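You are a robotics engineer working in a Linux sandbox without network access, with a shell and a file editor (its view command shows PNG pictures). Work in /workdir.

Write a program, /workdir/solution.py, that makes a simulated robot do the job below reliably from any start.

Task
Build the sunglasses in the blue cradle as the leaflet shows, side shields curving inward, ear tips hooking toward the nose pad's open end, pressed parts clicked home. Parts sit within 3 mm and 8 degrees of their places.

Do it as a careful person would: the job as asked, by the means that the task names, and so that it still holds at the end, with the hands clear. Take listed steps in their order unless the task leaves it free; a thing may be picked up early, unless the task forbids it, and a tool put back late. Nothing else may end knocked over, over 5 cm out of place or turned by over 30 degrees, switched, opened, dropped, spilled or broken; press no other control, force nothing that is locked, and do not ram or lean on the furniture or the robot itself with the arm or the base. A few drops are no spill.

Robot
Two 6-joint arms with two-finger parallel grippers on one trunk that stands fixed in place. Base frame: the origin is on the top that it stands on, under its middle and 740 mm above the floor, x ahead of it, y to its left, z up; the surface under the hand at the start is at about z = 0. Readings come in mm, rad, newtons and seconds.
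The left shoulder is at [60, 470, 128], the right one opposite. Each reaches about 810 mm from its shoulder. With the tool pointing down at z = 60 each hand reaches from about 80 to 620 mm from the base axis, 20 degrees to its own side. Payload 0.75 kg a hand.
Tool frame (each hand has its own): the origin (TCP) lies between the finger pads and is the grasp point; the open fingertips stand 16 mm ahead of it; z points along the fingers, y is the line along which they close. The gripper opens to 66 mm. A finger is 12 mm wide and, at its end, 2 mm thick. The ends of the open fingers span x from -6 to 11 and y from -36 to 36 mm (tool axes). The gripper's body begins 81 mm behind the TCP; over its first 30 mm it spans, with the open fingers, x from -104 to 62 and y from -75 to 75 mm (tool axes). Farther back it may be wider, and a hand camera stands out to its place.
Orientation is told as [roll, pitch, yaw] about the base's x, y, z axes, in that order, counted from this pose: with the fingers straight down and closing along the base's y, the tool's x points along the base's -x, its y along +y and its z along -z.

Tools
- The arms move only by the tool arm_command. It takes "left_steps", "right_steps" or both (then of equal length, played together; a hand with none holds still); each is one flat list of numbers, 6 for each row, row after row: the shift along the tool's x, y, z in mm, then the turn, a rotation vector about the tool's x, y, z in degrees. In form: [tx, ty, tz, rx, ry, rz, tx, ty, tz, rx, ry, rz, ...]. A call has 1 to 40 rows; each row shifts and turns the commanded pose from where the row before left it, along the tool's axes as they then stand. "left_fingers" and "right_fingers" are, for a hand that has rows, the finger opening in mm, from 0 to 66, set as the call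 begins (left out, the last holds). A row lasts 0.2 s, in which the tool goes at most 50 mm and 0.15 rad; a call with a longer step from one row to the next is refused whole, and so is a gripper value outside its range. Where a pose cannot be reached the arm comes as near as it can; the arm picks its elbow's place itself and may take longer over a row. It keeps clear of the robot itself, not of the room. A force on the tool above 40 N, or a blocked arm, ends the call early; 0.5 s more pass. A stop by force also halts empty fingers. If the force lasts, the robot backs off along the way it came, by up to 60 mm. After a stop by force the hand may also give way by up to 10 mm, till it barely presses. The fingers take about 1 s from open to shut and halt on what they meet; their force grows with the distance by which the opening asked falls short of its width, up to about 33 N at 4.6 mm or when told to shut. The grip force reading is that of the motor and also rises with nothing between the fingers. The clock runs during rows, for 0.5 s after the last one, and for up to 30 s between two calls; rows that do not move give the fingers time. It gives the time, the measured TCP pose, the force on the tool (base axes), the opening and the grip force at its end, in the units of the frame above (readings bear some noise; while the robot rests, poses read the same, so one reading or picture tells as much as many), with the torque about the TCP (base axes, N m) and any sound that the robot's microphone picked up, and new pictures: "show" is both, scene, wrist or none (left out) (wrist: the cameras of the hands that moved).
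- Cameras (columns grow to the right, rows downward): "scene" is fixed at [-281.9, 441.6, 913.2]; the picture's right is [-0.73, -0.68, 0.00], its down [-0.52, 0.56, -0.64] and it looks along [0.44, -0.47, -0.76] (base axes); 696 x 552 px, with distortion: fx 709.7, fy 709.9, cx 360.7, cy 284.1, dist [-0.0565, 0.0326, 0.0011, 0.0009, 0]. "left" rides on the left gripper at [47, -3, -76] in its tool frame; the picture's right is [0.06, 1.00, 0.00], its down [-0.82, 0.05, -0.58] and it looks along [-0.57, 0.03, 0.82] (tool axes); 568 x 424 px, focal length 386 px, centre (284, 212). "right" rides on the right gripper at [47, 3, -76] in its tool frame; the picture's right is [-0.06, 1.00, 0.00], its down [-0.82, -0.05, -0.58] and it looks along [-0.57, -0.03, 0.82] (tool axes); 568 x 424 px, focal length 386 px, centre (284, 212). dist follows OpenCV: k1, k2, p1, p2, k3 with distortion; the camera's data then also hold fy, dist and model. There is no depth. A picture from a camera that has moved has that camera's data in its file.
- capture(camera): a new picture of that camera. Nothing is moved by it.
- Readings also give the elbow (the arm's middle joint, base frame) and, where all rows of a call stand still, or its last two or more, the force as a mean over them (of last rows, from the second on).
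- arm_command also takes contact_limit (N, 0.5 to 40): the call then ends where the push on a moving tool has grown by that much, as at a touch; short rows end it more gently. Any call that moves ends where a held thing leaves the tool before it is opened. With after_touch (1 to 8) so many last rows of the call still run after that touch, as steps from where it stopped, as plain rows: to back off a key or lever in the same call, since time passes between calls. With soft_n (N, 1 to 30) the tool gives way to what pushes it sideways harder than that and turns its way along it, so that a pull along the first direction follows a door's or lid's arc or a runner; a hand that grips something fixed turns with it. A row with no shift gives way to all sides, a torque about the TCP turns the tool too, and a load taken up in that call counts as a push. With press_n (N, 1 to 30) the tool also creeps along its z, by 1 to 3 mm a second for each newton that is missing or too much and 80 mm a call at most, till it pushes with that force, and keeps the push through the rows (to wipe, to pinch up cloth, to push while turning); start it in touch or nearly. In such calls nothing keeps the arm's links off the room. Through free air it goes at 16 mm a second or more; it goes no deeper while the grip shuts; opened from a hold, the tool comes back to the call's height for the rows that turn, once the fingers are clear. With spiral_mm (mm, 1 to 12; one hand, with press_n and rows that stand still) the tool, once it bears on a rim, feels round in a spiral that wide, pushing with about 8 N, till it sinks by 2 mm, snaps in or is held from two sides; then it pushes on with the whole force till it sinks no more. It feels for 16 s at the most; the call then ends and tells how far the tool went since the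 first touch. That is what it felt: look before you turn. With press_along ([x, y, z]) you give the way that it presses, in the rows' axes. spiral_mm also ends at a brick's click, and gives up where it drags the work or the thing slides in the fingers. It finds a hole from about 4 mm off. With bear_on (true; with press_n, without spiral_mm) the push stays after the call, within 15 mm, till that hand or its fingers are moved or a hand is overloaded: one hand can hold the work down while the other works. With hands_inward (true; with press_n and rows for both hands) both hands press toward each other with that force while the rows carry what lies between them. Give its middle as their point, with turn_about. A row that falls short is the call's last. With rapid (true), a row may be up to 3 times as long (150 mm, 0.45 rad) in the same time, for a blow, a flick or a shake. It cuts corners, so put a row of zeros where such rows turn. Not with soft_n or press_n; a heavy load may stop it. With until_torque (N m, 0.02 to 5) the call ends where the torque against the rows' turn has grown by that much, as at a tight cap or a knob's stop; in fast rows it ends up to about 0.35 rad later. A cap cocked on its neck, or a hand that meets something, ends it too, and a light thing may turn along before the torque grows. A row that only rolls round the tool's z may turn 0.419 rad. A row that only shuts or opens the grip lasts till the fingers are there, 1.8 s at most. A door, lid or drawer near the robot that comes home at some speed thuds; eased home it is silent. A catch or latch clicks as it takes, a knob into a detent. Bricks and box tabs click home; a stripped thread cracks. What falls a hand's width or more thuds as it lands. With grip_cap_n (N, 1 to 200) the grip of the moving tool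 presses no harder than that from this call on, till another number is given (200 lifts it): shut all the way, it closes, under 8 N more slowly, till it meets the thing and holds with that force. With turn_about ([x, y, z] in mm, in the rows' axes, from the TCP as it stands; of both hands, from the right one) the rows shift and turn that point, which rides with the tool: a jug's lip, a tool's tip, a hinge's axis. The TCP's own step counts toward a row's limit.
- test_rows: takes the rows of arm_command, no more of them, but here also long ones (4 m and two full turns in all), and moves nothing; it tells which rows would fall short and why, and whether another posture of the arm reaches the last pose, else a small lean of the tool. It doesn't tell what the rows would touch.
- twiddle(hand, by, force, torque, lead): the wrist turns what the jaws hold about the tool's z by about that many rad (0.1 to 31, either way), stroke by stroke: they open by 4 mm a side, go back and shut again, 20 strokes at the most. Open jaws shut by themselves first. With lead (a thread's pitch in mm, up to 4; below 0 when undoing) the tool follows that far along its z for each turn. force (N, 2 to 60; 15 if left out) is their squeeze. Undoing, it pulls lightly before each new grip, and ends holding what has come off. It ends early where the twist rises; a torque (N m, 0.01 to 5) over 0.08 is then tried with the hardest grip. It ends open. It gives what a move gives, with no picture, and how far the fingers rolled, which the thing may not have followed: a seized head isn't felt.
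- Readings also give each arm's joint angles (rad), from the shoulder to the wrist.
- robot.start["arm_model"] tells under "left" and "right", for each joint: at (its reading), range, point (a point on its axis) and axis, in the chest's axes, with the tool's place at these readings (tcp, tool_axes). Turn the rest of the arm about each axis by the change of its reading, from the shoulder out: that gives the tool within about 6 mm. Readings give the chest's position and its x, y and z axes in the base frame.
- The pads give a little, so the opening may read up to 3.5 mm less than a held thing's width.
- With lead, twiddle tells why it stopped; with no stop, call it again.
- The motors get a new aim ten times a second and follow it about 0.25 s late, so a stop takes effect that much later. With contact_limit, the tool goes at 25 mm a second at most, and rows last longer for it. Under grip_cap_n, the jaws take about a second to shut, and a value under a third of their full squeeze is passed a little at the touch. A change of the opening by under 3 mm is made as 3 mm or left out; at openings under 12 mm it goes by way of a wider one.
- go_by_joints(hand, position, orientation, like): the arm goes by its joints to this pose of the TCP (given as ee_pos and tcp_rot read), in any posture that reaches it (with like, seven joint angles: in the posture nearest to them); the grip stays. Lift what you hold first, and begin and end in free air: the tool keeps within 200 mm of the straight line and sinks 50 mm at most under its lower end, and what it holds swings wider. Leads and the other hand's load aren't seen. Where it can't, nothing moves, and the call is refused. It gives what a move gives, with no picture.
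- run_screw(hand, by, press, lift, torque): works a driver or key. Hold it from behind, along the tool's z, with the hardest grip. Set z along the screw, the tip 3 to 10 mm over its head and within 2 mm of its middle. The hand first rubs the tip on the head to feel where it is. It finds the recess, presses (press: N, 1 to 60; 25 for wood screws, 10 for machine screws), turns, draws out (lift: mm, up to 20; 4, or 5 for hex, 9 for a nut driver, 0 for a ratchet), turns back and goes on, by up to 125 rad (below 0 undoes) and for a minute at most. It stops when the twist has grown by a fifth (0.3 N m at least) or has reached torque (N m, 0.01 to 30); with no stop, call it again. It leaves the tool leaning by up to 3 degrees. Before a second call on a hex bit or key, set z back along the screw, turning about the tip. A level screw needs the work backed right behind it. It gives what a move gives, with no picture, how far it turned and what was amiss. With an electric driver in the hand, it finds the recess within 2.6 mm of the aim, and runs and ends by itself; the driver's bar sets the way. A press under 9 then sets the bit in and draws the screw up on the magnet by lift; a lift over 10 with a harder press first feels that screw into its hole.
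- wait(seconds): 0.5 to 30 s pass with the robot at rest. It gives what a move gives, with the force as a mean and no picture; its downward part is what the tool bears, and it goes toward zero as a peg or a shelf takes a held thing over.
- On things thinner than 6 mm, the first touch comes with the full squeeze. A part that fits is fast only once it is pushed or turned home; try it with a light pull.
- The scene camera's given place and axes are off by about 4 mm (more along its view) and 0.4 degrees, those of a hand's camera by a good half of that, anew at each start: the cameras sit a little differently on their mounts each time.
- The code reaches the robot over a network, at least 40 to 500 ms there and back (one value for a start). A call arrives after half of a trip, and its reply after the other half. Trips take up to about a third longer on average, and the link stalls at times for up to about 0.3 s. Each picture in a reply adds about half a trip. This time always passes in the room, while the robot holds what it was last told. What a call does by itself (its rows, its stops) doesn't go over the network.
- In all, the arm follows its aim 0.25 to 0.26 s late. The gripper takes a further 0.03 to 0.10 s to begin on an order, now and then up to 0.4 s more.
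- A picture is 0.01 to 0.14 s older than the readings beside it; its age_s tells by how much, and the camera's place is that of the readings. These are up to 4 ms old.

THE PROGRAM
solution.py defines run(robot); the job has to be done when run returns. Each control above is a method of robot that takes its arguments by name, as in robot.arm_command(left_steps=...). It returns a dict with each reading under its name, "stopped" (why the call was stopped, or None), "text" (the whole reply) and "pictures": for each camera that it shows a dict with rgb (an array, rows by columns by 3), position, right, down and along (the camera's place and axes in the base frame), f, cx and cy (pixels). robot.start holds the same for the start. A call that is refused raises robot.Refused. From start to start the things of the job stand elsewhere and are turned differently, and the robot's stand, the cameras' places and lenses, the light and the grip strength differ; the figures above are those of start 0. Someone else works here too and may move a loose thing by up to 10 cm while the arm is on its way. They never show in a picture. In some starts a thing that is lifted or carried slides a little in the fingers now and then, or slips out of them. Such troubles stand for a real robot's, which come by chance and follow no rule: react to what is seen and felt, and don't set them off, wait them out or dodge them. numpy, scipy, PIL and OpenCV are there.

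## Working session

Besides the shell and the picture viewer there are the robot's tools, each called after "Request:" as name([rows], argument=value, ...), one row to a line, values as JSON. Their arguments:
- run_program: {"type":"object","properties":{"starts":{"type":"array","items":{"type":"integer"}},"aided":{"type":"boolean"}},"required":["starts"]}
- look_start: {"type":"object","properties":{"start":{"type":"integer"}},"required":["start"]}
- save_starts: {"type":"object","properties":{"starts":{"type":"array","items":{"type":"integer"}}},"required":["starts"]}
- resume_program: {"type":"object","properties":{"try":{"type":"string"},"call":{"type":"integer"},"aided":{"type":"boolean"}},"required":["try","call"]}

Start 0 reads:
time_s: 0.0
left_ee_pos: [365.1, 435.3, 273.2]
left_tcp_rot: [0.004, 0.014, 0.0]
left_force: [-0.8, 0.5, -0.1]
left_wrist_torque: [-0.03, -0.02, -0.01]
left_finger_gap: 65.9
left_grasp_force: 0.1
left_joint angles: [0.115, -0.155, 0.0, 1.593, -0.002, 1.717, 0.113]
left_elbow: [71.9, 469.1, 433.8]
right_ee_pos: [289.2, 1.2, 226.6]
right_tcp_rot: [-0.009, 0.005, 0.004]
right_force: [1.0, 1.5, 1.5]
right_wrist_torque: [-0.08, 0.01, 0.04]
right_finger_gap: 65.9
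right_grasp_force: 0.1
right_joint angles: [1.117, 0.798, 0.0, 0.321, 0.002, 2.033, 1.114]
right_elbow: [172.1, -240.0, 295.0]
chest position: [-0.0, 0.0, 128.0]
chest axes: [[1.0, 0.0004, 0.0], [-0.0004, 1.0, 0.0], [0.0, 0.0, 1.0]]
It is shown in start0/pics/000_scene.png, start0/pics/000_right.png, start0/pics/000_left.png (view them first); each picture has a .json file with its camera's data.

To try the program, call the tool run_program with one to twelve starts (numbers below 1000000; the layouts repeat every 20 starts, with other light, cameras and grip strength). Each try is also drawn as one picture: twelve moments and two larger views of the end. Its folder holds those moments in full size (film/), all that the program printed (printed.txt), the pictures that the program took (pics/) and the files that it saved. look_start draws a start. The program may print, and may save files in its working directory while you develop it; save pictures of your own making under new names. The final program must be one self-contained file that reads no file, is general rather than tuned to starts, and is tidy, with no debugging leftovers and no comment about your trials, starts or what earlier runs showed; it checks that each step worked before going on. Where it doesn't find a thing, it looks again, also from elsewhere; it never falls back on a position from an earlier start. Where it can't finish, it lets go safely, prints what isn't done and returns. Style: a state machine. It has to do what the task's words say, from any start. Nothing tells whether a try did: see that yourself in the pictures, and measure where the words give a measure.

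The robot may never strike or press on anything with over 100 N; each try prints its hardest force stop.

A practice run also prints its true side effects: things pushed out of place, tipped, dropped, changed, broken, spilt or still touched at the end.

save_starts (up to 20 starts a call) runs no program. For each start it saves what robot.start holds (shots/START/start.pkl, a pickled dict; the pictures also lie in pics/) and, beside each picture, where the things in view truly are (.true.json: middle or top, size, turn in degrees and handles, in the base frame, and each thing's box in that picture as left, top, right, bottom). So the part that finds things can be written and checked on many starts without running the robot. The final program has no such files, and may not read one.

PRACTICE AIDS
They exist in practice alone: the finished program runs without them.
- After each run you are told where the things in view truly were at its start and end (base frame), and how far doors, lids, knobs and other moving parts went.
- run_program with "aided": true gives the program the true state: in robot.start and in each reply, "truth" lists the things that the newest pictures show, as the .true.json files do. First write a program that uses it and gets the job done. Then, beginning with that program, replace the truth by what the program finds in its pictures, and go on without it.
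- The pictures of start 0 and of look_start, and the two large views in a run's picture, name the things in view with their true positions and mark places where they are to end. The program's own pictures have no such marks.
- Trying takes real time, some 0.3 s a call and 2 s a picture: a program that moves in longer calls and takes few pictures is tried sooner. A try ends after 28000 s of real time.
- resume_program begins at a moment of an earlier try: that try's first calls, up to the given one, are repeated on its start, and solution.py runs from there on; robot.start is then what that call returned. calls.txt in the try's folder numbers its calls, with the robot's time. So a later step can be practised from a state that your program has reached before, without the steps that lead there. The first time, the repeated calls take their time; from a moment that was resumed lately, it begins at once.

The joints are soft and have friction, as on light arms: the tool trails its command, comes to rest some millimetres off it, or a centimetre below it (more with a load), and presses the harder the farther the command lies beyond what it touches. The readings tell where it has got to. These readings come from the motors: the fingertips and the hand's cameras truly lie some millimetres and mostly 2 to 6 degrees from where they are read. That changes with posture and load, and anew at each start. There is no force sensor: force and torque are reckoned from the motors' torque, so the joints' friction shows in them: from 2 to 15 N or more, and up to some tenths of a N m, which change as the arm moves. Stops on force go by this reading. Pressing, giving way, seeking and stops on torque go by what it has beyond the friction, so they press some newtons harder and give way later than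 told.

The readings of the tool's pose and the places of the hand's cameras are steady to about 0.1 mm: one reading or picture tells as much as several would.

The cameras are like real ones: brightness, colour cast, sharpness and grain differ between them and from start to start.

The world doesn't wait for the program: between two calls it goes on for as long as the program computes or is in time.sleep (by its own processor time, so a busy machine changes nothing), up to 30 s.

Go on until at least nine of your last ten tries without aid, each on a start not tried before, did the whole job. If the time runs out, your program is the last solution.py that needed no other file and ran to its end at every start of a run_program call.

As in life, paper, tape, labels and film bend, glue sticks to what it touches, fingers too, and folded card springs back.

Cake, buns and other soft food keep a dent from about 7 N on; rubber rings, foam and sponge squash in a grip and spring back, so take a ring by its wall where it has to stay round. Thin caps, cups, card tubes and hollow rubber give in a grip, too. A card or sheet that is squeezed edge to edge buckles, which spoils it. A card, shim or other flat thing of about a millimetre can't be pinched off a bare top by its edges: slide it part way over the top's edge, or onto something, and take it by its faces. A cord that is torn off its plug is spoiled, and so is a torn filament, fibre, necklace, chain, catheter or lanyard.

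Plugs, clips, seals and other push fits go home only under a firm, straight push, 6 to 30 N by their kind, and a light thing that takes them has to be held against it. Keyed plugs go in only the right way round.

```bash
cd /workdir; ls -laR . | head -50; cat start0/pics/*.json; nproc; free -g; python3 -c "import numpy, scipy, cv2, PIL; print(numpy.__version__, scipy.__version__, cv2.__version__, PIL.__version__)"; python3 --version; pip list 2>/dev/null
```

```text
.:
total 16
drwxr-xr-x  4 agent agent 4096 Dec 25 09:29 .
drwxr-xr-x 22 root  root  4096 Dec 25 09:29 ..
drwxr-xr-x  2 agent agent 4096 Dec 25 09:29 pics
drwxr-xr-x  3 agent agent 4096 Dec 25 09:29 start0

./pics:
total 8
drwxr-xr-x 2 agent agent 4096 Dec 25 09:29 .
drwxr-xr-x 4 agent agent 4096 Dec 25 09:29 ..

./start0:
total 12
drwxr-xr-x 3 agent agent 4096 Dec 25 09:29 .
drwxr-xr-x 4 agent agent 4096 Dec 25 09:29 ..
drwxr-xr-x 2 agent agent 4096 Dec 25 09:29 pics

./start0/pics:
total 1148
drwxr-xr-x 2 agent agent   4096 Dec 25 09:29 .
drwxr-xr-x 3 agent agent   4096 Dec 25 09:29 ..
-rw-r--r-- 1 agent agent    193 Jan  1  1970 000_left.json
-rw-r--r-- 1 agent agent 317162 Jan  1  1970 000_left.png
-rw-r--r-- 1 agent agent    194 Jan  1  1970 000_right.json
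-rw-r--r-- 1 agent agent 350828 Jan  1  1970 000_right.png
-rw-r--r-- 1 agent agent    273 Jan  1  1970 000_scene.json
-rw-r--r-- 1 agent agent 482081 Jan  1  1970 000_scene.png
{"position": [318.4, 432.8, 350.3], "right": [-0.0615, 0.9981, 0.0048], "down": [0.8241, 0.0481, 0.5644], "along": [0.563, 0.0387, -0.8255], "f": 385.8, "cx": 284.0, "cy": 212.0, "age_s": 0.03}{"position": [242.0, 4.9, 303.2], "right": [0.0538, 0.9985, -0.0081], "down": [0.8192, -0.0395, 0.5722], "along": [0.571, -0.0375, -0.8201], "f": 385.8, "cx": 284.0, "cy": 212.0, "age_s": 0.046}{"position": [-281.9, 441.6, 913.2], "right": [-0.729, -0.6845, 0.0], "down": [-0.5235, 0.5575, -0.6444], "along": [0.4411, -0.4697, -0.7647], "f": 709.7, "cx": 360.7, "cy": 284.1, "fy": 709.9, "dist": [-0.0565, 0.0326, 0.0011, 0.0009, 0], "model": "radial", "age_s": 0.04}2
               total        used        free      shared  buff/cache   available
Mem:               3           0           3           0           0           3
Swap:              0           0           0
2.3.5 1.16.1 4.12.0 12.3.0
Python 3.13.15
```

View /workdir/start0/pics/000_scene.png

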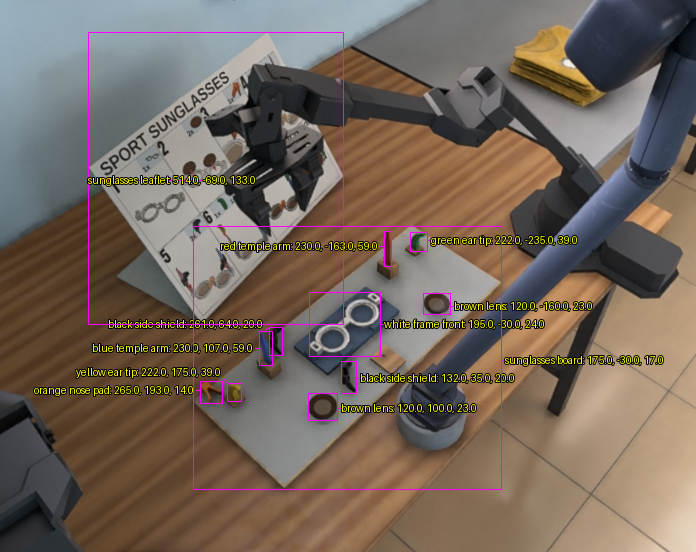

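View /workdir/start0/pics/000_right.png

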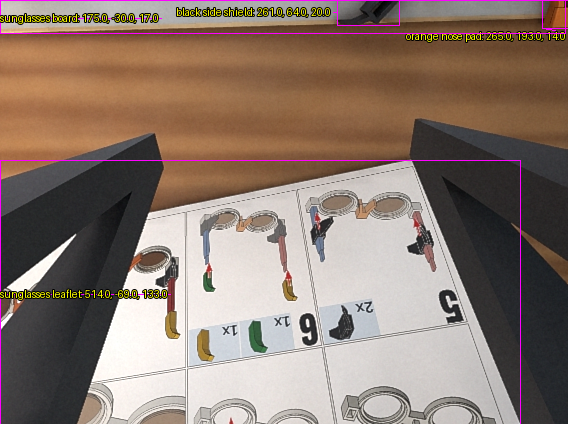

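View /workdir/start0/pics/000_left.png

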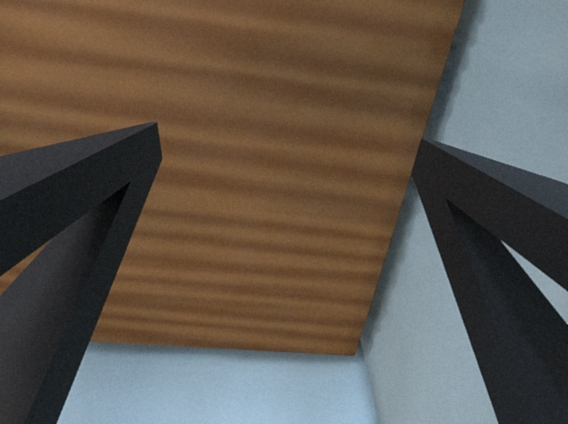

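Request:
save_starts(starts=[0,1,2,3,4,5,6,7,8,9,10,11,12,13,14,15,16,17,18,19])

```text
shots/0: start.pkl, pics/000_scene.true.json, pics/000_right.true.json, pics/000_left.true.json
shots/1: start.pkl, pics/000_scene.true.json, pics/000_right.true.json, pics/000_left.true.json
shots/2: start.pkl, pics/000_scene.true.json, pics/000_right.true.json, pics/000_left.true.json
shots/3: start.pkl, pics/000_scene.true.json, pics/000_right.true.json, pics/000_left.true.json
shots/4: start.pkl, pics/000_scene.true.json, pics/000_right.true.json, pics/000_left.true.json
shots/5: start.pkl, pics/000_scene.true.json, pics/000_right.true.json, pics/000_left.true.json
shots/6: start.pkl, pics/000_scene.true.json, pics/000_right.true.json, pics/000_left.true.json
shots/7: start.pkl, pics/000_scene.true.json, pics/000_right.true.json, pics/000_left.true.json
shots/8: start.pkl, pics/000_scene.true.json, pics/000_right.true.json, pics/000_left.true.json
shots/9: start.pkl, pics/000_scene.true.json, pics/000_right.true.json, pics/000_left.true.json
shots/10: start.pkl, pics/000_scene.true.json, pics/000_right.true.json, pics/000_left.true.json
shots/11: start.pkl, pics/000_scene.true.json, pics/000_right.true.json, pics/000_left.true.json
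shots/12: start.pkl, pics/000_scene.true.json, pics/000_right.true.json, pics/000_left.true.json
shots/13: start.pkl, pics/000_scene.true.json, pics/000_right.true.json, pics/000_left.true.json
shots/14: start.pkl, pics/000_scene.true.json, pics/000_right.true.json, pics/000_left.true.json
shots/15: start.pkl, pics/000_scene.true.json, pics/000_right.true.json, pics/000_left.true.json
shots/16: start.pkl, pics/000_scene.true.json, pics/000_right.true.json, pics/000_left.true.json
shots/17: start.pkl, pics/000_scene.true.json, pics/000_right.true.json, pics/000_left.true.json
shots/18: start.pkl, pics/000_scene.true.json, pics/000_right.true.json, pics/000_left.true.json
shots/19: start.pkl, pics/000_scene.true.json, pics/000_right.true.json, pics/000_left.true.json
```

```bash
cd /workdir; ls shots/0 shots/0/pics; cat shots/0/pics/000_scene.true.json; echo; python3 -c "
import pickle
s=pickle.load(open('shots/0/start.pkl','rb'))
for k,v in s.items():
    if k=='pictures':
        for c,p in v.items(): print(c,{a:(b if a!='rgb' else b.shape) for a,b in p.items()})
    else: print(k,repr(v))
"
```

```text
shots/0:
pics
start.pkl

shots/0/pics:
000_left.json
000_left.png
000_left.true.json
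000_right.json
000_right.png
000_right.true.json
000_scene.json
000_scene.png
000_scene.true.json
{"time_s": 0.0, "things": [{"name": "black side shield", "centre": [132.0, 35.0, 20.0], "size": [18.0, 49.0, 22.0], "yaw": 50.0, "tilt": 0, "foot_top_z": [9.0, 31.0], "box": [341, 361, 356, 393]}, {"name": "black side shield", "centre": [261.0, 64.0, 20.0], "size": [18.0, 49.0, 22.0], "yaw": 47.0, "tilt": 0, "foot_top_z": [9.0, 31.0], "box": [269, 327, 282, 355]}, {"name": "brown lens", "centre": [120.0, 100.0, 23.0], "size": [42.0, 42.0, 4.0], "yaw": -90.0, "tilt": 0, "foot_top_z": [21.0, 25.0], "box": [308, 393, 337, 420]}, {"name": "red temple arm", "centre": [230.0, -163.0, 59.0], "size": [5.0, 12.0, 101.0], "yaw": -90.0, "tilt": 2, "foot_top_z": [9.0, 110.0], "box": [384, 231, 391, 266]}, {"name": "yellow ear tip", "centre": [222.0, 175.0, 39.0], "size": [9.0, 30.0, 48.0], "yaw": -90.0, "tilt": 0, "foot_top_z": [15.0, 63.0], "box": [227, 383, 241, 401]}, {"name": "brown lens", "centre": [120.0, -160.0, 23.0], "size": [42.0, 42.0, 4.0], "yaw": -90.0, "tilt": 0, "foot_top_z": [21.0, 25.0], "box": [423, 293, 450, 314]}, {"name": "blue temple arm", "centre": [230.0, 107.0, 59.0], "size": [5.0, 12.0, 101.0], "yaw": -90.0, "tilt": 2, "foot_top_z": [9.0, 110.0], "box": [259, 331, 272, 365]}, {"name": "green ear tip", "centre": [222.0, -235.0, 39.0], "size": [9.0, 30.0, 48.0], "yaw": -90.0, "tilt": 0, "foot_top_z": [15.0, 63.0], "box": [410, 232, 427, 251]}, {"name": "orange nose pad", "centre": [265.0, 193.0, 14.0], "size": [22.0, 30.0, 11.0], "yaw": -91.0, "tilt": 2, "foot_top_z": [8.0, 20.0], "box": [200, 381, 222, 403]}, {"name": "white frame front", "centre": [195.0, -30.0, 24.0], "size": [144.0, 53.0, 13.0], "yaw": -90.0, "tilt": 0, "foot_top_z": [17.0, 30.0], "box": [309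, 292, 380, 356]}, {"name": "sunglasses board", "centre": [175.0, -30.0, 17.0], "size": [500.0, 200.0, 33.0], "yaw": -90.0, "tilt": 0, "foot_top_z": [0.0, 33.0], "box": [193, 226, 501, 489]}, {"name": "sunglasses leaflet", "centre": [514.0, -69.0, 133.0], "size": [420.0, 193.0, 265.0], "yaw": -79.0, "tilt": 0, "foot_top_z": [0.0, 265.0], "box": [88, 32, 343, 324]}]}
stopped None
text 'time_s: 0.0\nleft_ee_pos: [365.1, 435.3, 273.2]\nleft_tcp_rot: [0.004, 0.014, 0.0]\nleft_force: [-0.8, 0.5, -0.1]\nleft_wrist_torque: [-0.03, -0.02, -0.01]\nleft_finger_gap: 65.9\nleft_grasp_force: 0.1\nleft_joint angles: [0.115, -0.155, 0.0, 1.593, -0.002, 1.717, 0.113]\nleft_elbow: [71.9, 469.1, 433.8]\nright_ee_pos: [289.2, 1.2, 226.6]\nright_tcp_rot: [-0.009, 0.005, 0.004]\nright_force: [1.0, 1.5, 1.5]\nright_wrist_torque: [-0.08, 0.01, 0.04]\nright_finger_gap: 65.9\nright_grasp_force: 0.1\nright_joint angles: [1.117, 0.798, 0.0, 0.321, 0.002, 2.033, 1.114]\nright_elbow: [172.1, -240.0, 295.0]\nchest position: [-0.0, 0.0, 128.0]\nchest axes: [[1.0, 0.0004, 0.0], [-0.0004, 1.0, 0.0], [0.0, 0.0, 1.0]]'
time_s 0.0
left_ee_pos [365.1, 435.3, 273.2]
left_tcp_rot [0.004, 0.014, 0.0]
left_force [-0.8, 0.5, -0.1]
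left_wrist_torque [-0.03, -0.02, -0.01]
left_finger_gap 65.9
left_grasp_force 0.1
left_joint angles [0.115, -0.155, 0.0, 1.593, -0.002, 1.717, 0.113]
left_elbow [71.9, 469.1, 433.8]
right_ee_pos [289.2, 1.2, 226.6]
right_tcp_rot [-0.009, 0.005, 0.004]
right_force [1.0, 1.5, 1.5]
right_wrist_torque [-0.08, 0.01, 0.04]
right_finger_gap 65.9
right_grasp_force 0.1
right_joint angles [1.117, 0.798, 0.0, 0.321, 0.002, 2.033, 1.114]
right_elbow [172.1, -240.0, 295.0]
chest position [-0.0, 0.0, 128.0]
chest axes [[1.0, 0.0004, 0.0], [-0.0004, 1.0, 0.0], [0.0, 0.0, 1.0]]
scene {'position': array([-281.9,  441.6,  913.2]), 'right': array([-0.729 , -0.6845,  0.    ]), 'down': array([-0.5235,  0.5575, -0.6444]), 'along': array([ 0.4411, -0.4697, -0.7647]), 'f': 709.7, 'cx': 360.7, 'cy': 284.1, 'fy': 709.9, 'dist': array([-0.0565,  0.0326,  0.0011,  0.0009,  0.    ]), 'model': 'radial', 'age_s': 0.04, 'rgb': (552, 696, 3)}
right {'position': array([242. ,   4.9, 303.2]), 'right': array([ 0.0538,  0.9985, -0.0081]), 'down': array([ 0.8192, -0.0395,  0.5722]), 'along': array([ 0.571 , -0.0375, -0.8201]), 'f': 385.8, 'cx': 284.0, 'cy': 212.0, 'age_s': 0.046, 'rgb': (424, 568, 3)}
left {'position': array([318.4, 432.8, 350.3]), 'right': array([-0.0615,  0.9981,  0.0048]), 'down': array([0.8241, 0.0481, 0.5644]), 'along': array([ 0.563 ,  0.0387, -0.8255]), 'f': 385.8, 'cx': 284.0, 'cy': 212.0, 'age_s': 0.03, 'rgb': (424, 568, 3)}
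arm_model {'left': {'at': [0.11519, -0.15499, 0.0, 1.59401, -0.00227, 1.71723, 0.1131], 'range': [[-3.05433, 3.05433], [-1.81514, 1.22173], [0.0, 0.0], [0.03491, 3.10669], [-3.05433, 3.05433], [-1.8326, 2.19911], [-3.05433, 3.05433]], 'point': [[60.0, 470.0, -48.0], [60.0, 470.0, 0.0], [60.0, 470.0, 0.0], [72.5, 468.6, 305.6], [269.4, 445.8, 331.9], [367.9, 434.4, 345.0], [366.4, 434.8, 240.3]], 'axis': [[0.0, 0.0, -1.0], [0.115, 0.9934, 0.0], [0.0, 0.0, 0.0], [0.115, 0.9934, 0.0], [-0.9848, 0.114, -0.1313], [0.1147, 0.9934, 0.0023], [0.0145, -0.004, 0.9999]], 'slides': [False, False, False, False, False, False, False], 'tcp': [365.1, 435.2, 145.3], 'tool_axes': [[-0.9999, 0.0009, 0.0137], [0.001, 1.0, 0.004], [-0.0137, 0.004, -0.9999]]}, 'right': {'at': [1.11771, 0.79709, 0.0, 0.32079, 0.00122, 2.03313, 1.11387], 'range': [[-3.05433, 3.05433], [-1.81514, 1.22173], [0.0, 0.0], [0.03491, 3.10669], [-3.05433, 3.05433], [-1.8326, 2.19911], [-3.05433, 3.05433]], 'point': [[60.0, -470.0, -48.0], [60.0, -470.0, 0.0], [60.0, -470.0, 0.0], [172.1, -239.6, 167.1], [250.9, -77.9, 254.6], [290.2, 2.9, 298.3], [289.7, 2.1, 193.6]], 'axis': [[0.0, 0.0, 1.0], [-0.8991, 0.4377, 0.0], [0.0, 0.0, 0.0], [-0.8991, 0.4377, 0.0], [0.3936, 0.8085, 0.4375], [-0.8994, 0.4372, 0.0011], [-0.0051, -0.008, -1.0]], 'slides': [False, False, False, False, False, False, False], 'tcp': [289.3, 1.3, 98.6], 'tool_axes': [[-1.0, -0.0036, 0.0044], [-0.0036, 1.0, -0.008], [-0.0043, -0.008, -1.0]]}}
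```

```bash
cd /workdir; python3 -c "
import json,pickle
for s in range(20):
    t=json.load(open(f'shots/{s}/pics/000_scene.true.json'))
    st=pickle.load(open(f'shots/{s}/start.pkl','rb'))
    print('--',s,st['left_ee_pos'],st['right_ee_pos'],st['chest position'],st['chest axes'][0],st['pictures']['scene']['position'],st['pictures']['scene']['f'],st['pictures']['right']['f'], st['arm_model']['right']['point'][1])
    for o in sorted(t['things'],key=lambda o:o['name']): print('  ',o['name'],o['centre'],o['size'],o['yaw'],o['tilt'])
"
python3 -c "
from PIL import Image
import pickle
for g in range(2):
  W=Image.new('RGB',(696*3,552*3))
  for i in range(9):
    s=g*9+i
    st=pickle.load(open(f'/workdir/shots/{s}/start.pkl','rb'))
    W.paste(Image.fromarray(st['pictures']['scene']['rgb']),(696*(i%3),552*(i//3)))
  W.save(f'/tmp/m{g}.png')
"
```

```text
-- 0 [365.1, 435.3, 273.2] [289.2, 1.2, 226.6] [-0.0, 0.0, 128.0] [1.0, 0.0004, 0.0] [-281.9  441.6  913.2] 709.7 385.8 [60.0, -470.0, 0.0]
   black side shield [132.0, 35.0, 20.0] [18.0, 49.0, 22.0] 50.0 0
   black side shield [261.0, 64.0, 20.0] [18.0, 49.0, 22.0] 47.0 0
   blue temple arm [230.0, 107.0, 59.0] [5.0, 12.0, 101.0] -90.0 2
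   brown lens [120.0, 100.0, 23.0] [42.0, 42.0, 4.0] -90.0 0
   brown lens [120.0, -160.0, 23.0] [42.0, 42.0, 4.0] -90.0 0
   green ear tip [222.0, -235.0, 39.0] [9.0, 30.0, 48.0] -90.0 0
   orange nose pad [265.0, 193.0, 14.0] [22.0, 30.0, 11.0] -91.0 2
   red temple arm [230.0, -163.0, 59.0] [5.0, 12.0, 101.0] -90.0 2
   sunglasses board [175.0, -30.0, 17.0] [500.0, 200.0, 33.0] -90.0 0
   sunglasses leaflet [514.0, -69.0, 133.0] [420.0, 193.0, 265.0] -79.0 0
   white frame front [195.0, -30.0, 24.0] [144.0, 53.0, 13.0] -90.0 0
   yellow ear tip [222.0, 175.0, 39.0] [9.0, 30.0, 48.0] -90.0 0
-- 1 [311.4, 279.6, 311.7] [287.9, -24.3, 224.5] [-0.0, 0.0, 128.1] [1.0, 0.0, 0.0] [-424.9 -526.4  409.6] 613.0 385.8 [60.0, -470.0, 0.0]
   black side shield [263.0, -40.0, 20.0] [18.0, 49.0, 22.0] 22.0 0
   black side shield [103.0, -93.0, 20.0] [18.0, 49.0, 22.0] 42.0 0
   blue temple arm [230.0, 107.0, 59.0] [5.0, 12.0, 101.0] -90.0 2
   brown lens [120.0, 100.0, 23.0] [42.0, 42.0, 4.0] -90.0 0
   brown lens [120.0, -160.0, 23.0] [42.0, 42.0, 4.0] -90.0 0
   green ear tip [222.0, -235.0, 39.0] [9.0, 30.0, 48.0] -90.0 0
   orange nose pad [75.0, 155.0, 14.0] [22.0, 30.0, 11.0] -133.0 3
   red temple arm [230.0, -163.0, 59.0] [5.0, 12.0, 101.0] -90.0 2
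   sunglasses board [175.0, -30.0, 17.0] [500.0, 200.0, 33.0] -90.0 0
   sunglasses leaflet [474.0, -151.0, 133.0] [420.0, 193.0, 265.0] -106.0 0
   white frame front [195.0, -30.0, 24.0] [144.0, 53.0, 13.0] -90.0 0
   yellow ear tip [222.0, 175.0, 39.0] [9.0, 30.0, 48.0] -90.0 0
-- 2 [316.7, 482.6, 248.2] [395.8, -469.0, 203.6] [0.1, 0.1, 128.2] [1.0, 0.0, 0.0] [-258.2 -689.1  802.3] 538.8 385.8 [60.0, -470.0, 0.0]
   black side shield [90.0, 270.0, 20.0] [18.0, 49.0, 22.0] -45.0 0
   black side shield [301.0, -198.0, 7.0] [18.0, 49.0, 22.0] -34.0 118
   blue temple arm [230.0, 207.0, 59.0] [5.0, 12.0, 101.0] -90.0 2
   brown lens [120.0, 200.0, 23.0] [42.0, 42.0, 4.0] -90.0 0
   brown lens [120.0, -60.0, 23.0] [42.0, 42.0, 4.0] -90.0 0
   green ear tip [222.0, -135.0, 39.0] [9.0, 30.0, 48.0] -90.0 0
   orange nose pad [127.0, -159.0, 14.0] [22.0, 30.0, 11.0] 20.0 2
   red temple arm [230.0, -63.0, 59.0] [5.0, 12.0, 101.0] -90.0 2
   sunglasses leaflet [421.0, 122.0, 133.0] [420.0, 193.0, 265.0] -91.0 0
   yellow ear tip [222.0, 275.0, 39.0] [9.0, 30.0, 48.0] -90.0 0
-- 3 [289.4, 302.6, 336.8] [396.0, -469.8, 203.6] [-0.2, 0.0, 127.9] [1.0, 0.0, 0.0] [-219.5 -729.3  713.9] 582.6 385.8 [60.0, -470.0, 0.0]
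   black side shield [218.0, 212.0, 20.0] [18.0, 49.0, 22.0] 101.0 0
   black side shield [197.0, -152.0, 20.0] [18.0, 49.0, 22.0] 14.0 0
   blue temple arm [230.0, 107.0, 59.0] [5.0, 12.0, 101.0] -90.0 2
   brown lens [120.0, 100.0, 23.0] [42.0, 42.0, 4.0] -90.0 0
   brown lens [120.0, -160.0, 23.0] [42.0, 42.0, 4.0] -90.0 0
   green ear tip [222.0, -235.0, 39.0] [9.0, 30.0, 48.0] -90.0 0
   orange nose pad [281.0, 91.0, 12.0] [22.0, 30.0, 11.0] 101.0 28
   red temple arm [230.0, -163.0, 59.0] [5.0, 12.0, 101.0] -90.0 2
   sunglasses leaflet [476.0, 63.0, 133.0] [420.0, 193.0, 265.0] -75.0 0
   yellow ear tip [222.0, 175.0, 39.0] [9.0, 30.0, 48.0] -90.0 0
-- 4 [381.1, 294.1, 226.5] [288.4, -17.8, 224.3] [-0.1, 0.1, 128.0] [1.0, 0.0004, 0.0] [-231.4 -268.4  832.7] 705.1 385.8 [60.0, -470.0, 0.0]
   black side shield [260.0, 68.0, 20.0] [18.0, 49.0, 22.0] -113.0 0
   black side shield [271.0, -106.0, 20.0] [18.0, 49.0, 22.0] -52.0 0
   blue temple arm [230.0, 107.0, 59.0] [5.0, 12.0, 101.0] -90.0 2
   brown lens [120.0, 100.0, 23.0] [42.0, 42.0, 4.0] -90.0 0
   brown lens [120.0, -160.0, 23.0] [42.0, 42.0, 4.0] -90.0 0
   green ear tip [222.0, -235.0, 39.0] [9.0, 30.0, 48.0] -90.0 0
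   orange nose pad [88.0, -110.0, 14.0] [22.0, 30.0, 11.0] -92.0 2
   red temple arm [230.0, -163.0, 59.0] [5.0, 12.0, 101.0] -90.0 2
   sunglasses board [175.0, -30.0, 17.0] [500.0, 200.0, 33.0] -90.0 0
   sunglasses leaflet [498.0, 20.0, 133.0] [420.0, 193.0, 265.0] -103.0 0
   white frame front [195.0, -30.0, 24.0] [144.0, 53.0, 13.0] -90.0 0
   yellow ear tip [222.0, 175.0, 39.0] [9.0, 30.0, 48.0] -90.0 0
-- 5 [433.1, 351.2, 226.5] [348.8, -53.2, 224.7] [-0.0, 0.1, 127.9] [1.0, 0.0004, 0.0] [-402.  -467.2  661.3] 709.7 385.8 [60.0, -470.0, 0.0]
   black side shield [262.0, 220.0, 20.0] [18.0, 49.0, 22.0] -82.0 0
   black side shield [107.0, -271.0, 20.0] [18.0, 49.0, 22.0] -161.0 0
   blue temple arm [230.0, 107.0, 59.0] [5.0, 12.0, 101.0] -90.0 2
   brown lens [120.0, 100.0, 23.0] [42.0, 42.0, 4.0] -90.0 0
   brown lens [120.0, -160.0, 23.0] [42.0, 42.0, 4.0] -90.0 0
   green ear tip [222.0, -235.0, 39.0] [9.0, 30.0, 48.0] -90.0 0
   orange nose pad [199.0, -179.0, 14.0] [22.0, 30.0, 11.0] 2.0 2
   red temple arm [230.0, -163.0, 59.0] [5.0, 12.0, 101.0] -90.0 2
   sunglasses board [175.0, -30.0, 17.0] [500.0, 200.0, 33.0] -90.0 0
   sunglasses leaflet [482.0, -20.0, 133.0] [420.0, 193.0, 265.0] -99.0 0
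   white frame front [195.0, -30.0, 24.0] [144.0, 53.0, 13.0] -90.0 0
   yellow ear tip [222.0, 175.0, 39.0] [9.0, 30.0, 48.0] -90.0 0
-- 6 [361.8, 463.9, 272.1] [395.2, -470.1, 203.1] [-0.0, -0.1, 128.1] [1.0, 0.0, 0.0] [-256.2 -699.7  802. ] 541.9 385.8 [60.0, -470.0, 0.0]
   black side shield [55.0, 249.0, 9.0] [18.0, 49.0, 22.0] -50.0 90
   black side shield [69.0, -261.0, 9.0] [18.0, 49.0, 22.0] -117.0 90
   blue temple arm [230.0, 157.0, 59.0] [5.0, 12.0, 101.0] -90.0 2
   brown lens [120.0, 150.0, 23.0] [42.0, 42.0, 4.0] -90.0 0
   brown lens [120.0, -110.0, 23.0] [42.0, 42.0, 4.0] -90.0 0
   green ear tip [222.0, -185.0, 39.0] [9.0, 30.0, 48.0] -90.0 0
   orange nose pad [278.0, 179.0, 13.0] [22.0, 30.0, 11.0] 103.0 32
   red temple arm [230.0, -113.0, 59.0] [5.0, 12.0, 101.0] -90.0 2
   yellow ear tip [222.0, 225.0, 39.0] [9.0, 30.0, 48.0] -90.0 0
-- 7 [286.1, 394.4, 263.9] [395.5, -469.3, 203.3] [-0.2, 0.1, 128.2] [1.0, 0.0, 0.0] [-32.3 513.4 951.7] 641.3 385.8 [60.0, -470.0, 0.0]
   black side shield [153.0, 273.0, 20.0] [18.0, 49.0, 22.0] 100.0 0
   black side shield [152.0, -155.0, 20.0] [18.0, 49.0, 22.0] 54.0 0
   blue temple arm [230.0, 207.0, 59.0] [5.0, 12.0, 101.0] -90.0 2
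   brown lens [120.0, 200.0, 23.0] [42.0, 42.0, 4.0] -90.0 0
   brown lens [120.0, -60.0, 23.0] [42.0, 42.0, 4.0] -90.0 0
   green ear tip [222.0, -135.0, 39.0] [9.0, 30.0, 48.0] -90.0 0
   orange nose pad [69.0, 293.0, 12.0] [22.0, 30.0, 11.0] 78.0 24
   red temple arm [230.0, -63.0, 59.0] [5.0, 12.0, 101.0] -90.0 2
   sunglasses board [175.0, 70.0, 17.0] [500.0, 200.0, 33.0] -90.0 0
   sunglasses leaflet [464.0, -54.0, 133.0] [420.0, 193.0, 265.0] -105.0 0
   white frame front [195.0, 70.0, 24.0] [144.0, 53.0, 13.0] -90.0 0
   yellow ear tip [222.0, 275.0, 39.0] [9.0, 30.0, 48.0] -90.0 0
-- 8 [275.9, 371.2, 340.4] [289.9, 4.2, 213.2] [0.2, -0.0, 128.0] [1.0, 0.0004, 0.0] [-200.  -574.9  744. ] 629.4 385.8 [60.0, -470.0, 0.0]
   black side shield [80.0, 178.0, 20.0] [18.0, 49.0, 22.0] -37.0 0
   black side shield [187.0, 77.0, 20.0] [18.0, 49.0, 22.0] -86.0 0
   blue temple arm [230.0, 107.0, 59.0] [5.0, 12.0, 101.0] -90.0 2
   brown lens [120.0, 100.0, 23.0] [42.0, 42.0, 4.0] -90.0 0
   brown lens [120.0, -160.0, 23.0] [42.0, 42.0, 4.0] -90.0 0
   green ear tip [222.0, -235.0, 39.0] [9.0, 30.0, 48.0] -90.0 0
   orange nose pad [224.0, 231.0, 9.0] [22.0, 30.0, 11.0] -14.0 90
   red temple arm [230.0, -163.0, 59.0] [5.0, 12.0, 101.0] -90.0 2
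   sunglasses board [175.0, -30.0, 17.0] [500.0, 200.0, 33.0] -90.0 0
   sunglasses leaflet [421.0, -113.0, 133.0] [420.0, 193.0, 265.0] -84.0 0
   white frame front [195.0, -30.0, 24.0] [144.0, 53.0, 13.0] -90.0 0
   yellow ear tip [222.0, 175.0, 39.0] [9.0, 30.0, 48.0] -90.0 0
-- 9 [368.0, 343.2, 254.2] [350.9, -38.1, 224.4] [-0.0, 0.1, 128.1] [1.0, 0.0, 0.0] [-271.4 -256.5  862.5] 709.7 385.8 [60.0, -470.0, 0.0]
   black side shield [299.0, -29.0, 9.0] [18.0, 49.0, 22.0] 36.0 90
   black side shield [287.0, -133.0, 17.0] [18.0, 49.0, 22.0] -148.0 18
   blue temple arm [230.0, 107.0, 59.0] [5.0, 12.0, 101.0] -90.0 2
   brown lens [120.0, 100.0, 23.0] [42.0, 42.0, 4.0] -90.0 0
   brown lens [120.0, -160.0, 23.0] [42.0, 42.0, 4.0] -90.0 0
   green ear tip [222.0, -235.0, 39.0] [9.0, 30.0, 48.0] -90.0 0
   orange nose pad [273.0, 80.0, 14.0] [22.0, 30.0, 11.0] -143.0 2
   red temple arm [230.0, -163.0, 59.0] [5.0, 12.0, 101.0] -90.0 2
   sunglasses board [175.0, -30.0, 17.0] [500.0, 200.0, 33.0] -90.0 0
   sunglasses leaflet [443.0, -43.0, 133.0] [420.0, 193.0, 265.0] -96.0 0
   white frame front [195.0, -30.0, 24.0] [144.0, 53.0, 13.0] -90.0 0
   yellow ear tip [222.0, 175.0, 39.0] [9.0, 30.0, 48.0] -90.0 0
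-- 10 [295.0, 414.6, 254.2] [395.3, -470.1, 203.1] [-0.1, 0.1, 128.0] [1.0, 0.0, 0.0] [-287.5 -661.8  722.8] 540.3 385.8 [60.0, -470.0, 0.0]
   black side shield [191.0, 108.0, 20.0] [18.0, 49.0, 22.0] -154.0 0
   black side shield [84.0, 4.0, 20.0] [18.0, 49.0, 22.0] -4.0 0
   blue temple arm [230.0, 107.0, 59.0] [5.0, 12.0, 101.0] -90.0 2
   brown lens [120.0, 100.0, 23.0] [42.0, 42.0, 4.0] -90.0 0
   brown lens [120.0, -160.0, 23.0] [42.0, 42.0, 4.0] -90.0 0
   green ear tip [222.0, -235.0, 39.0] [9.0, 30.0, 48.0] -90.0 0
   orange nose pad [270.0, 192.0, 14.0] [22.0, 30.0, 11.0] 159.0 2
   red temple arm [230.0, -163.0, 59.0] [5.0, 12.0, 101.0] -90.0 2
   sunglasses leaflet [495.0, -135.0, 133.0] [420.0, 193.0, 265.0] -111.0 0
   yellow ear tip [222.0, 175.0, 39.0] [9.0, 30.0, 48.0] -90.0 0
-- 11 [266.2, 323.4, 355.1] [395.4, -470.6, 203.3] [-0.0, 0.1, 128.0] [1.0, 0.0, 0.0] [-197.   455.1  879.4] 690.7 385.8 [60.0, -470.0, 0.0]
   black side shield [197.0, 123.0, 20.0] [18.0, 49.0, 22.0] 172.0 0
   black side shield [190.0, -169.0, 20.0] [18.0, 49.0, 22.0] 173.0 0
   blue temple arm [230.0, 107.0, 59.0] [5.0, 12.0, 101.0] -90.0 2
   brown lens [120.0, 100.0, 23.0] [42.0, 42.0, 4.0] -90.0 0
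   brown lens [120.0, -160.0, 23.0] [42.0, 42.0, 4.0] -90.0 0
   green ear tip [222.0, -235.0, 39.0] [9.0, 30.0, 48.0] -90.0 0
   orange nose pad [253.0, 56.0, 14.0] [22.0, 30.0, 11.0] -35.0 2
   red temple arm [230.0, -163.0, 59.0] [5.0, 12.0, 101.0] -90.0 2
   sunglasses leaflet [463.0, -136.0, 133.0] [420.0, 193.0, 265.0] -94.0 0
   yellow ear tip [222.0, 175.0, 39.0] [9.0, 30.0, 48.0] -90.0 0
-- 12 [348.9, 489.8, 320.8] [395.5, -470.3, 203.6] [0.0, 0.0, 127.7] [1.0, 0.0, 0.0] [-421.9 -534.1  805. ] 709.7 385.8 [60.0, -470.0, 0.0]
   black side shield [122.0, 146.0, 20.0] [18.0, 49.0, 22.0] -78.0 0
   black side shield [171.0, -266.0, 20.0] [18.0, 49.0, 22.0] -6.0 0
   blue temple arm [230.0, 107.0, 59.0] [5.0, 12.0, 101.0] -90.0 2
   brown lens [120.0, 100.0, 23.0] [42.0, 42.0, 4.0] -90.0 0
   brown lens [120.0, -160.0, 23.0] [42.0, 42.0, 4.0] -90.0 0
   green ear tip [222.0, -235.0, 39.0] [9.0, 30.0, 48.0] -90.0 0
   orange nose pad [178.0, 113.0, 14.0] [22.0, 30.0, 11.0] -11.0 2
   red temple arm [230.0, -163.0, 59.0] [5.0, 12.0, 101.0] -90.0 2
   yellow ear tip [222.0, 175.0, 39.0] [9.0, 30.0, 48.0] -90.0 0
-- 13 [244.1, 340.5, 356.7] [395.5, -469.1, 203.3] [-0.0, -0.0, 127.9] [1.0, 0.0, 0.0] [-174.3  445.6  917.7] 618.4 385.8 [60.0, -470.0, 0.0]
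   black side shield [103.0, 187.0, 20.0] [18.0, 49.0, 22.0] -10.0 0
   black side shield [264.0, -10.0, 20.0] [18.0, 49.0, 22.0] 119.0 0
   blue temple arm [230.0, 107.0, 59.0] [5.0, 12.0, 101.0] -90.0 2
   brown lens [120.0, 100.0, 23.0] [42.0, 42.0, 4.0] -90.0 0
   brown lens [120.0, -160.0, 23.0] [42.0, 42.0, 4.0] -90.0 0
   green ear tip [222.0, -235.0, 39.0] [9.0, 30.0, 48.0] -90.0 0
   orange nose pad [266.0, 196.0, 14.0] [22.0, 30.0, 11.0] -9.0 2
   red temple arm [230.0, -163.0, 59.0] [5.0, 12.0, 101.0] -90.0 2
   sunglasses leaflet [459.0, -141.0, 133.0] [420.0, 193.0, 265.0] -84.0 0
   yellow ear tip [222.0, 175.0, 39.0] [9.0, 30.0, 48.0] -90.0 0
-- 14 [268.0, 232.0, 328.5] [288.4, -12.4, 224.5] [-0.0, -0.1, 128.1] [1.0, 0.0, 0.0] [-142.4   38.1 1299. ] 709.7 385.8 [60.0, -470.0, 0.0]
   black side shield [134.0, 221.0, 20.0] [18.0, 49.0, 22.0] -37.0 0
   black side shield [147.0, -274.0, 20.0] [18.0, 49.0, 22.0] 64.0 0
   blue temple arm [230.0, 107.0, 59.0] [5.0, 12.0, 101.0] -90.0 2
   brown lens [120.0, 100.0, 23.0] [42.0, 42.0, 4.0] -90.0 0
   brown lens [120.0, -160.0, 23.0] [42.0, 42.0, 4.0] -90.0 0
   green ear tip [222.0, -235.0, 39.0] [9.0, 30.0, 48.0] -90.0 0
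   orange nose pad [235.0, -126.0, 14.0] [22.0, 30.0, 11.0] 93.0 2
   red temple arm [230.0, -163.0, 59.0] [5.0, 12.0, 101.0] -90.0 2
   sunglasses board [175.0, -30.0, 17.0] [500.0, 200.0, 33.0] -90.0 0
   sunglasses leaflet [513.0, 7.0, 133.0] [420.0, 193.0, 265.0] -84.0 0
   white frame front [195.0, -30.0, 24.0] [144.0, 53.0, 13.0] -90.0 0
   yellow ear tip [222.0, 175.0, 39.0] [9.0, 30.0, 48.0] -90.0 0
-- 15 [386.3, 317.9, 272.2] [287.4, -27.2, 224.6] [-0.0, 0.1, 128.1] [1.0, 0.0004, 0.0] [-296.8  374.4  853.6] 683.3 385.8 [60.0, -470.0, 0.0]
   black side shield [96.0, 174.0, 20.0] [18.0, 49.0, 22.0] 14.0 0
   blue temple arm [230.0, 107.0, 59.0] [5.0, 12.0, 101.0] -90.0 2
   brown lens [120.0, 100.0, 23.0] [42.0, 42.0, 4.0] -90.0 0
   brown lens [120.0, -160.0, 23.0] [42.0, 42.0, 4.0] -90.0 0
   green ear tip [222.0, -235.0, 39.0] [9.0, 30.0, 48.0] -90.0 0
   orange nose pad [273.0, -139.0, 14.0] [22.0, 30.0, 11.0] -140.0 2
   red temple arm [230.0, -163.0, 59.0] [5.0, 12.0, 101.0] -90.0 2
   sunglasses board [175.0, -30.0, 17.0] [500.0, 200.0, 33.0] -90.0 0
   sunglasses leaflet [476.0, -81.0, 133.0] [420.0, 193.0, 265.0] -84.0 0
   white frame front [195.0, -30.0, 24.0] [144.0, 53.0, 13.0] -90.0 0
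   yellow ear tip [222.0, 175.0, 39.0] [9.0, 30.0, 48.0] -90.0 0
-- 16 [360.4, 256.8, 226.4] [347.3, -60.5, 224.5] [0.2, 0.1, 127.9] [1.0, 0.0004, 0.0] [-326.  -468.   646.9] 695.1 385.8 [60.0, -470.0, 0.0]
   black side shield [299.0, -66.0, 9.0] [18.0, 49.0, 22.0] -171.0 90
   black side shield [158.0, -273.0, 20.0] [18.0, 49.0, 22.0] -48.0 0
   blue temple arm [230.0, 107.0, 59.0] [5.0, 12.0, 101.0] -90.0 2
   brown lens [120.0, 100.0, 23.0] [42.0, 42.0, 4.0] -90.0 0
   brown lens [120.0, -160.0, 23.0] [42.0, 42.0, 4.0] -90.0 0
   green ear tip [222.0, -235.0, 39.0] [9.0, 30.0, 48.0] -90.0 0
   orange nose pad [135.0, 47.0, 14.0] [22.0, 30.0, 11.0] -52.0 2
   red temple arm [230.0, -163.0, 59.0] [5.0, 12.0, 101.0] -90.0 2
   sunglasses board [175.0, -30.0, 17.0] [500.0, 200.0, 33.0] -90.0 0
   sunglasses leaflet [507.0, -44.0, 133.0] [420.0, 193.0, 265.0] -98.0 0
   white frame front [195.0, -30.0, 24.0] [144.0, 53.0, 13.0] -90.0 0
   yellow ear tip [222.0, 175.0, 39.0] [9.0, 30.0, 48.0] -90.0 0
-- 17 [312.6, 352.7, 252.8] [288.9, 2.9, 224.1] [0.1, 0.1, 128.0] [1.0, 0.0, 0.0] [-254.1 -842.3  745.9] 709.7 385.8 [60.0, -470.0, 0.0]
   black side shield [241.0, 291.0, 9.0] [18.0, 49.0, 22.0] -82.0 90
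   black side shield [272.0, 106.0, 20.0] [18.0, 49.0, 22.0] -129.0 0
   blue temple arm [230.0, 157.0, 59.0] [5.0, 12.0, 101.0] -90.0 2
   brown lens [120.0, 150.0, 23.0] [42.0, 42.0, 4.0] -90.0 0
   brown lens [120.0, -110.0, 23.0] [42.0, 42.0, 4.0] -90.0 0
   orange nose pad [221.0, 189.0, 14.0] [22.0, 30.0, 11.0] -95.0 2
   red temple arm [230.0, -113.0, 59.0] [5.0, 12.0, 101.0] -90.0 2
   sunglasses board [175.0, 20.0, 17.0] [500.0, 200.0, 33.0] -90.0 0
   sunglasses leaflet [452.0, 67.0, 133.0] [420.0, 193.0, 265.0] -78.0 0
   white frame front [195.0, 20.0, 24.0] [144.0, 53.0, 13.0] -90.0 0
   yellow ear tip [222.0, 225.0, 39.0] [9.0, 30.0, 48.0] -90.0 0
-- 18 [341.0, 412.1, 298.4] [395.4, -470.4, 203.2] [0.1, 0.1, 128.0] [1.0, 0.0, 0.0] [-269.4 -658.1  740.8] 532.6 385.8 [60.0, -470.0, 0.0]
   black side shield [166.0, 247.0, 20.0] [18.0, 49.0, 22.0] -153.0 0
   black side shield [92.0, -239.0, 18.0] [18.0, 49.0, 22.0] 162.0 16
   blue temple arm [230.0, 157.0, 59.0] [5.0, 12.0, 101.0] -90.0 2
   brown lens [120.0, 150.0, 23.0] [42.0, 42.0, 4.0] -90.0 0
   brown lens [120.0, -110.0, 23.0] [42.0, 42.0, 4.0] -90.0 0
   green ear tip [222.0, -185.0, 39.0] [9.0, 30.0, 48.0] -90.0 0
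   orange nose pad [277.0, 166.0, 14.0] [22.0, 30.0, 11.0] -113.0 39
   red temple arm [230.0, -113.0, 59.0] [5.0, 12.0, 101.0] -90.0 2
   yellow ear tip [222.0, 225.0, 39.0] [9.0, 30.0, 48.0] -90.0 0
-- 19 [287.0, 430.8, 344.3] [395.7, -469.8, 203.4] [0.0, 0.1, 128.0] [1.0, 0.0, 0.0] [-410.8 -672.8 1194. ] 709.7 385.8 [60.0, -470.0, 0.0]
   black side shield [215.0, 343.0, 9.0] [18.0, 49.0, 22.0] -161.0 90
   black side shield [100.0, -9.0, 20.0] [18.0, 49.0, 22.0] -112.0 0
   blue temple arm [230.0, 207.0, 59.0] [5.0, 12.0, 101.0] -90.0 2
   brown lens [120.0, 200.0, 23.0] [42.0, 42.0, 4.0] -90.0 0
   brown lens [120.0, -60.0, 23.0] [42.0, 42.0, 4.0] -90.0 0
   green ear tip [222.0, -135.0, 39.0] [9.0, 30.0, 48.0] -90.0 0
   orange nose pad [106.0, 325.0, 12.0] [22.0, 30.0, 11.0] -1.0 28
   red temple arm [230.0, -63.0, 59.0] [5.0, 12.0, 101.0] -90.0 2
   yellow ear tip [222.0, 275.0, 39.0] [9.0, 30.0, 48.0] -90.0 0
```

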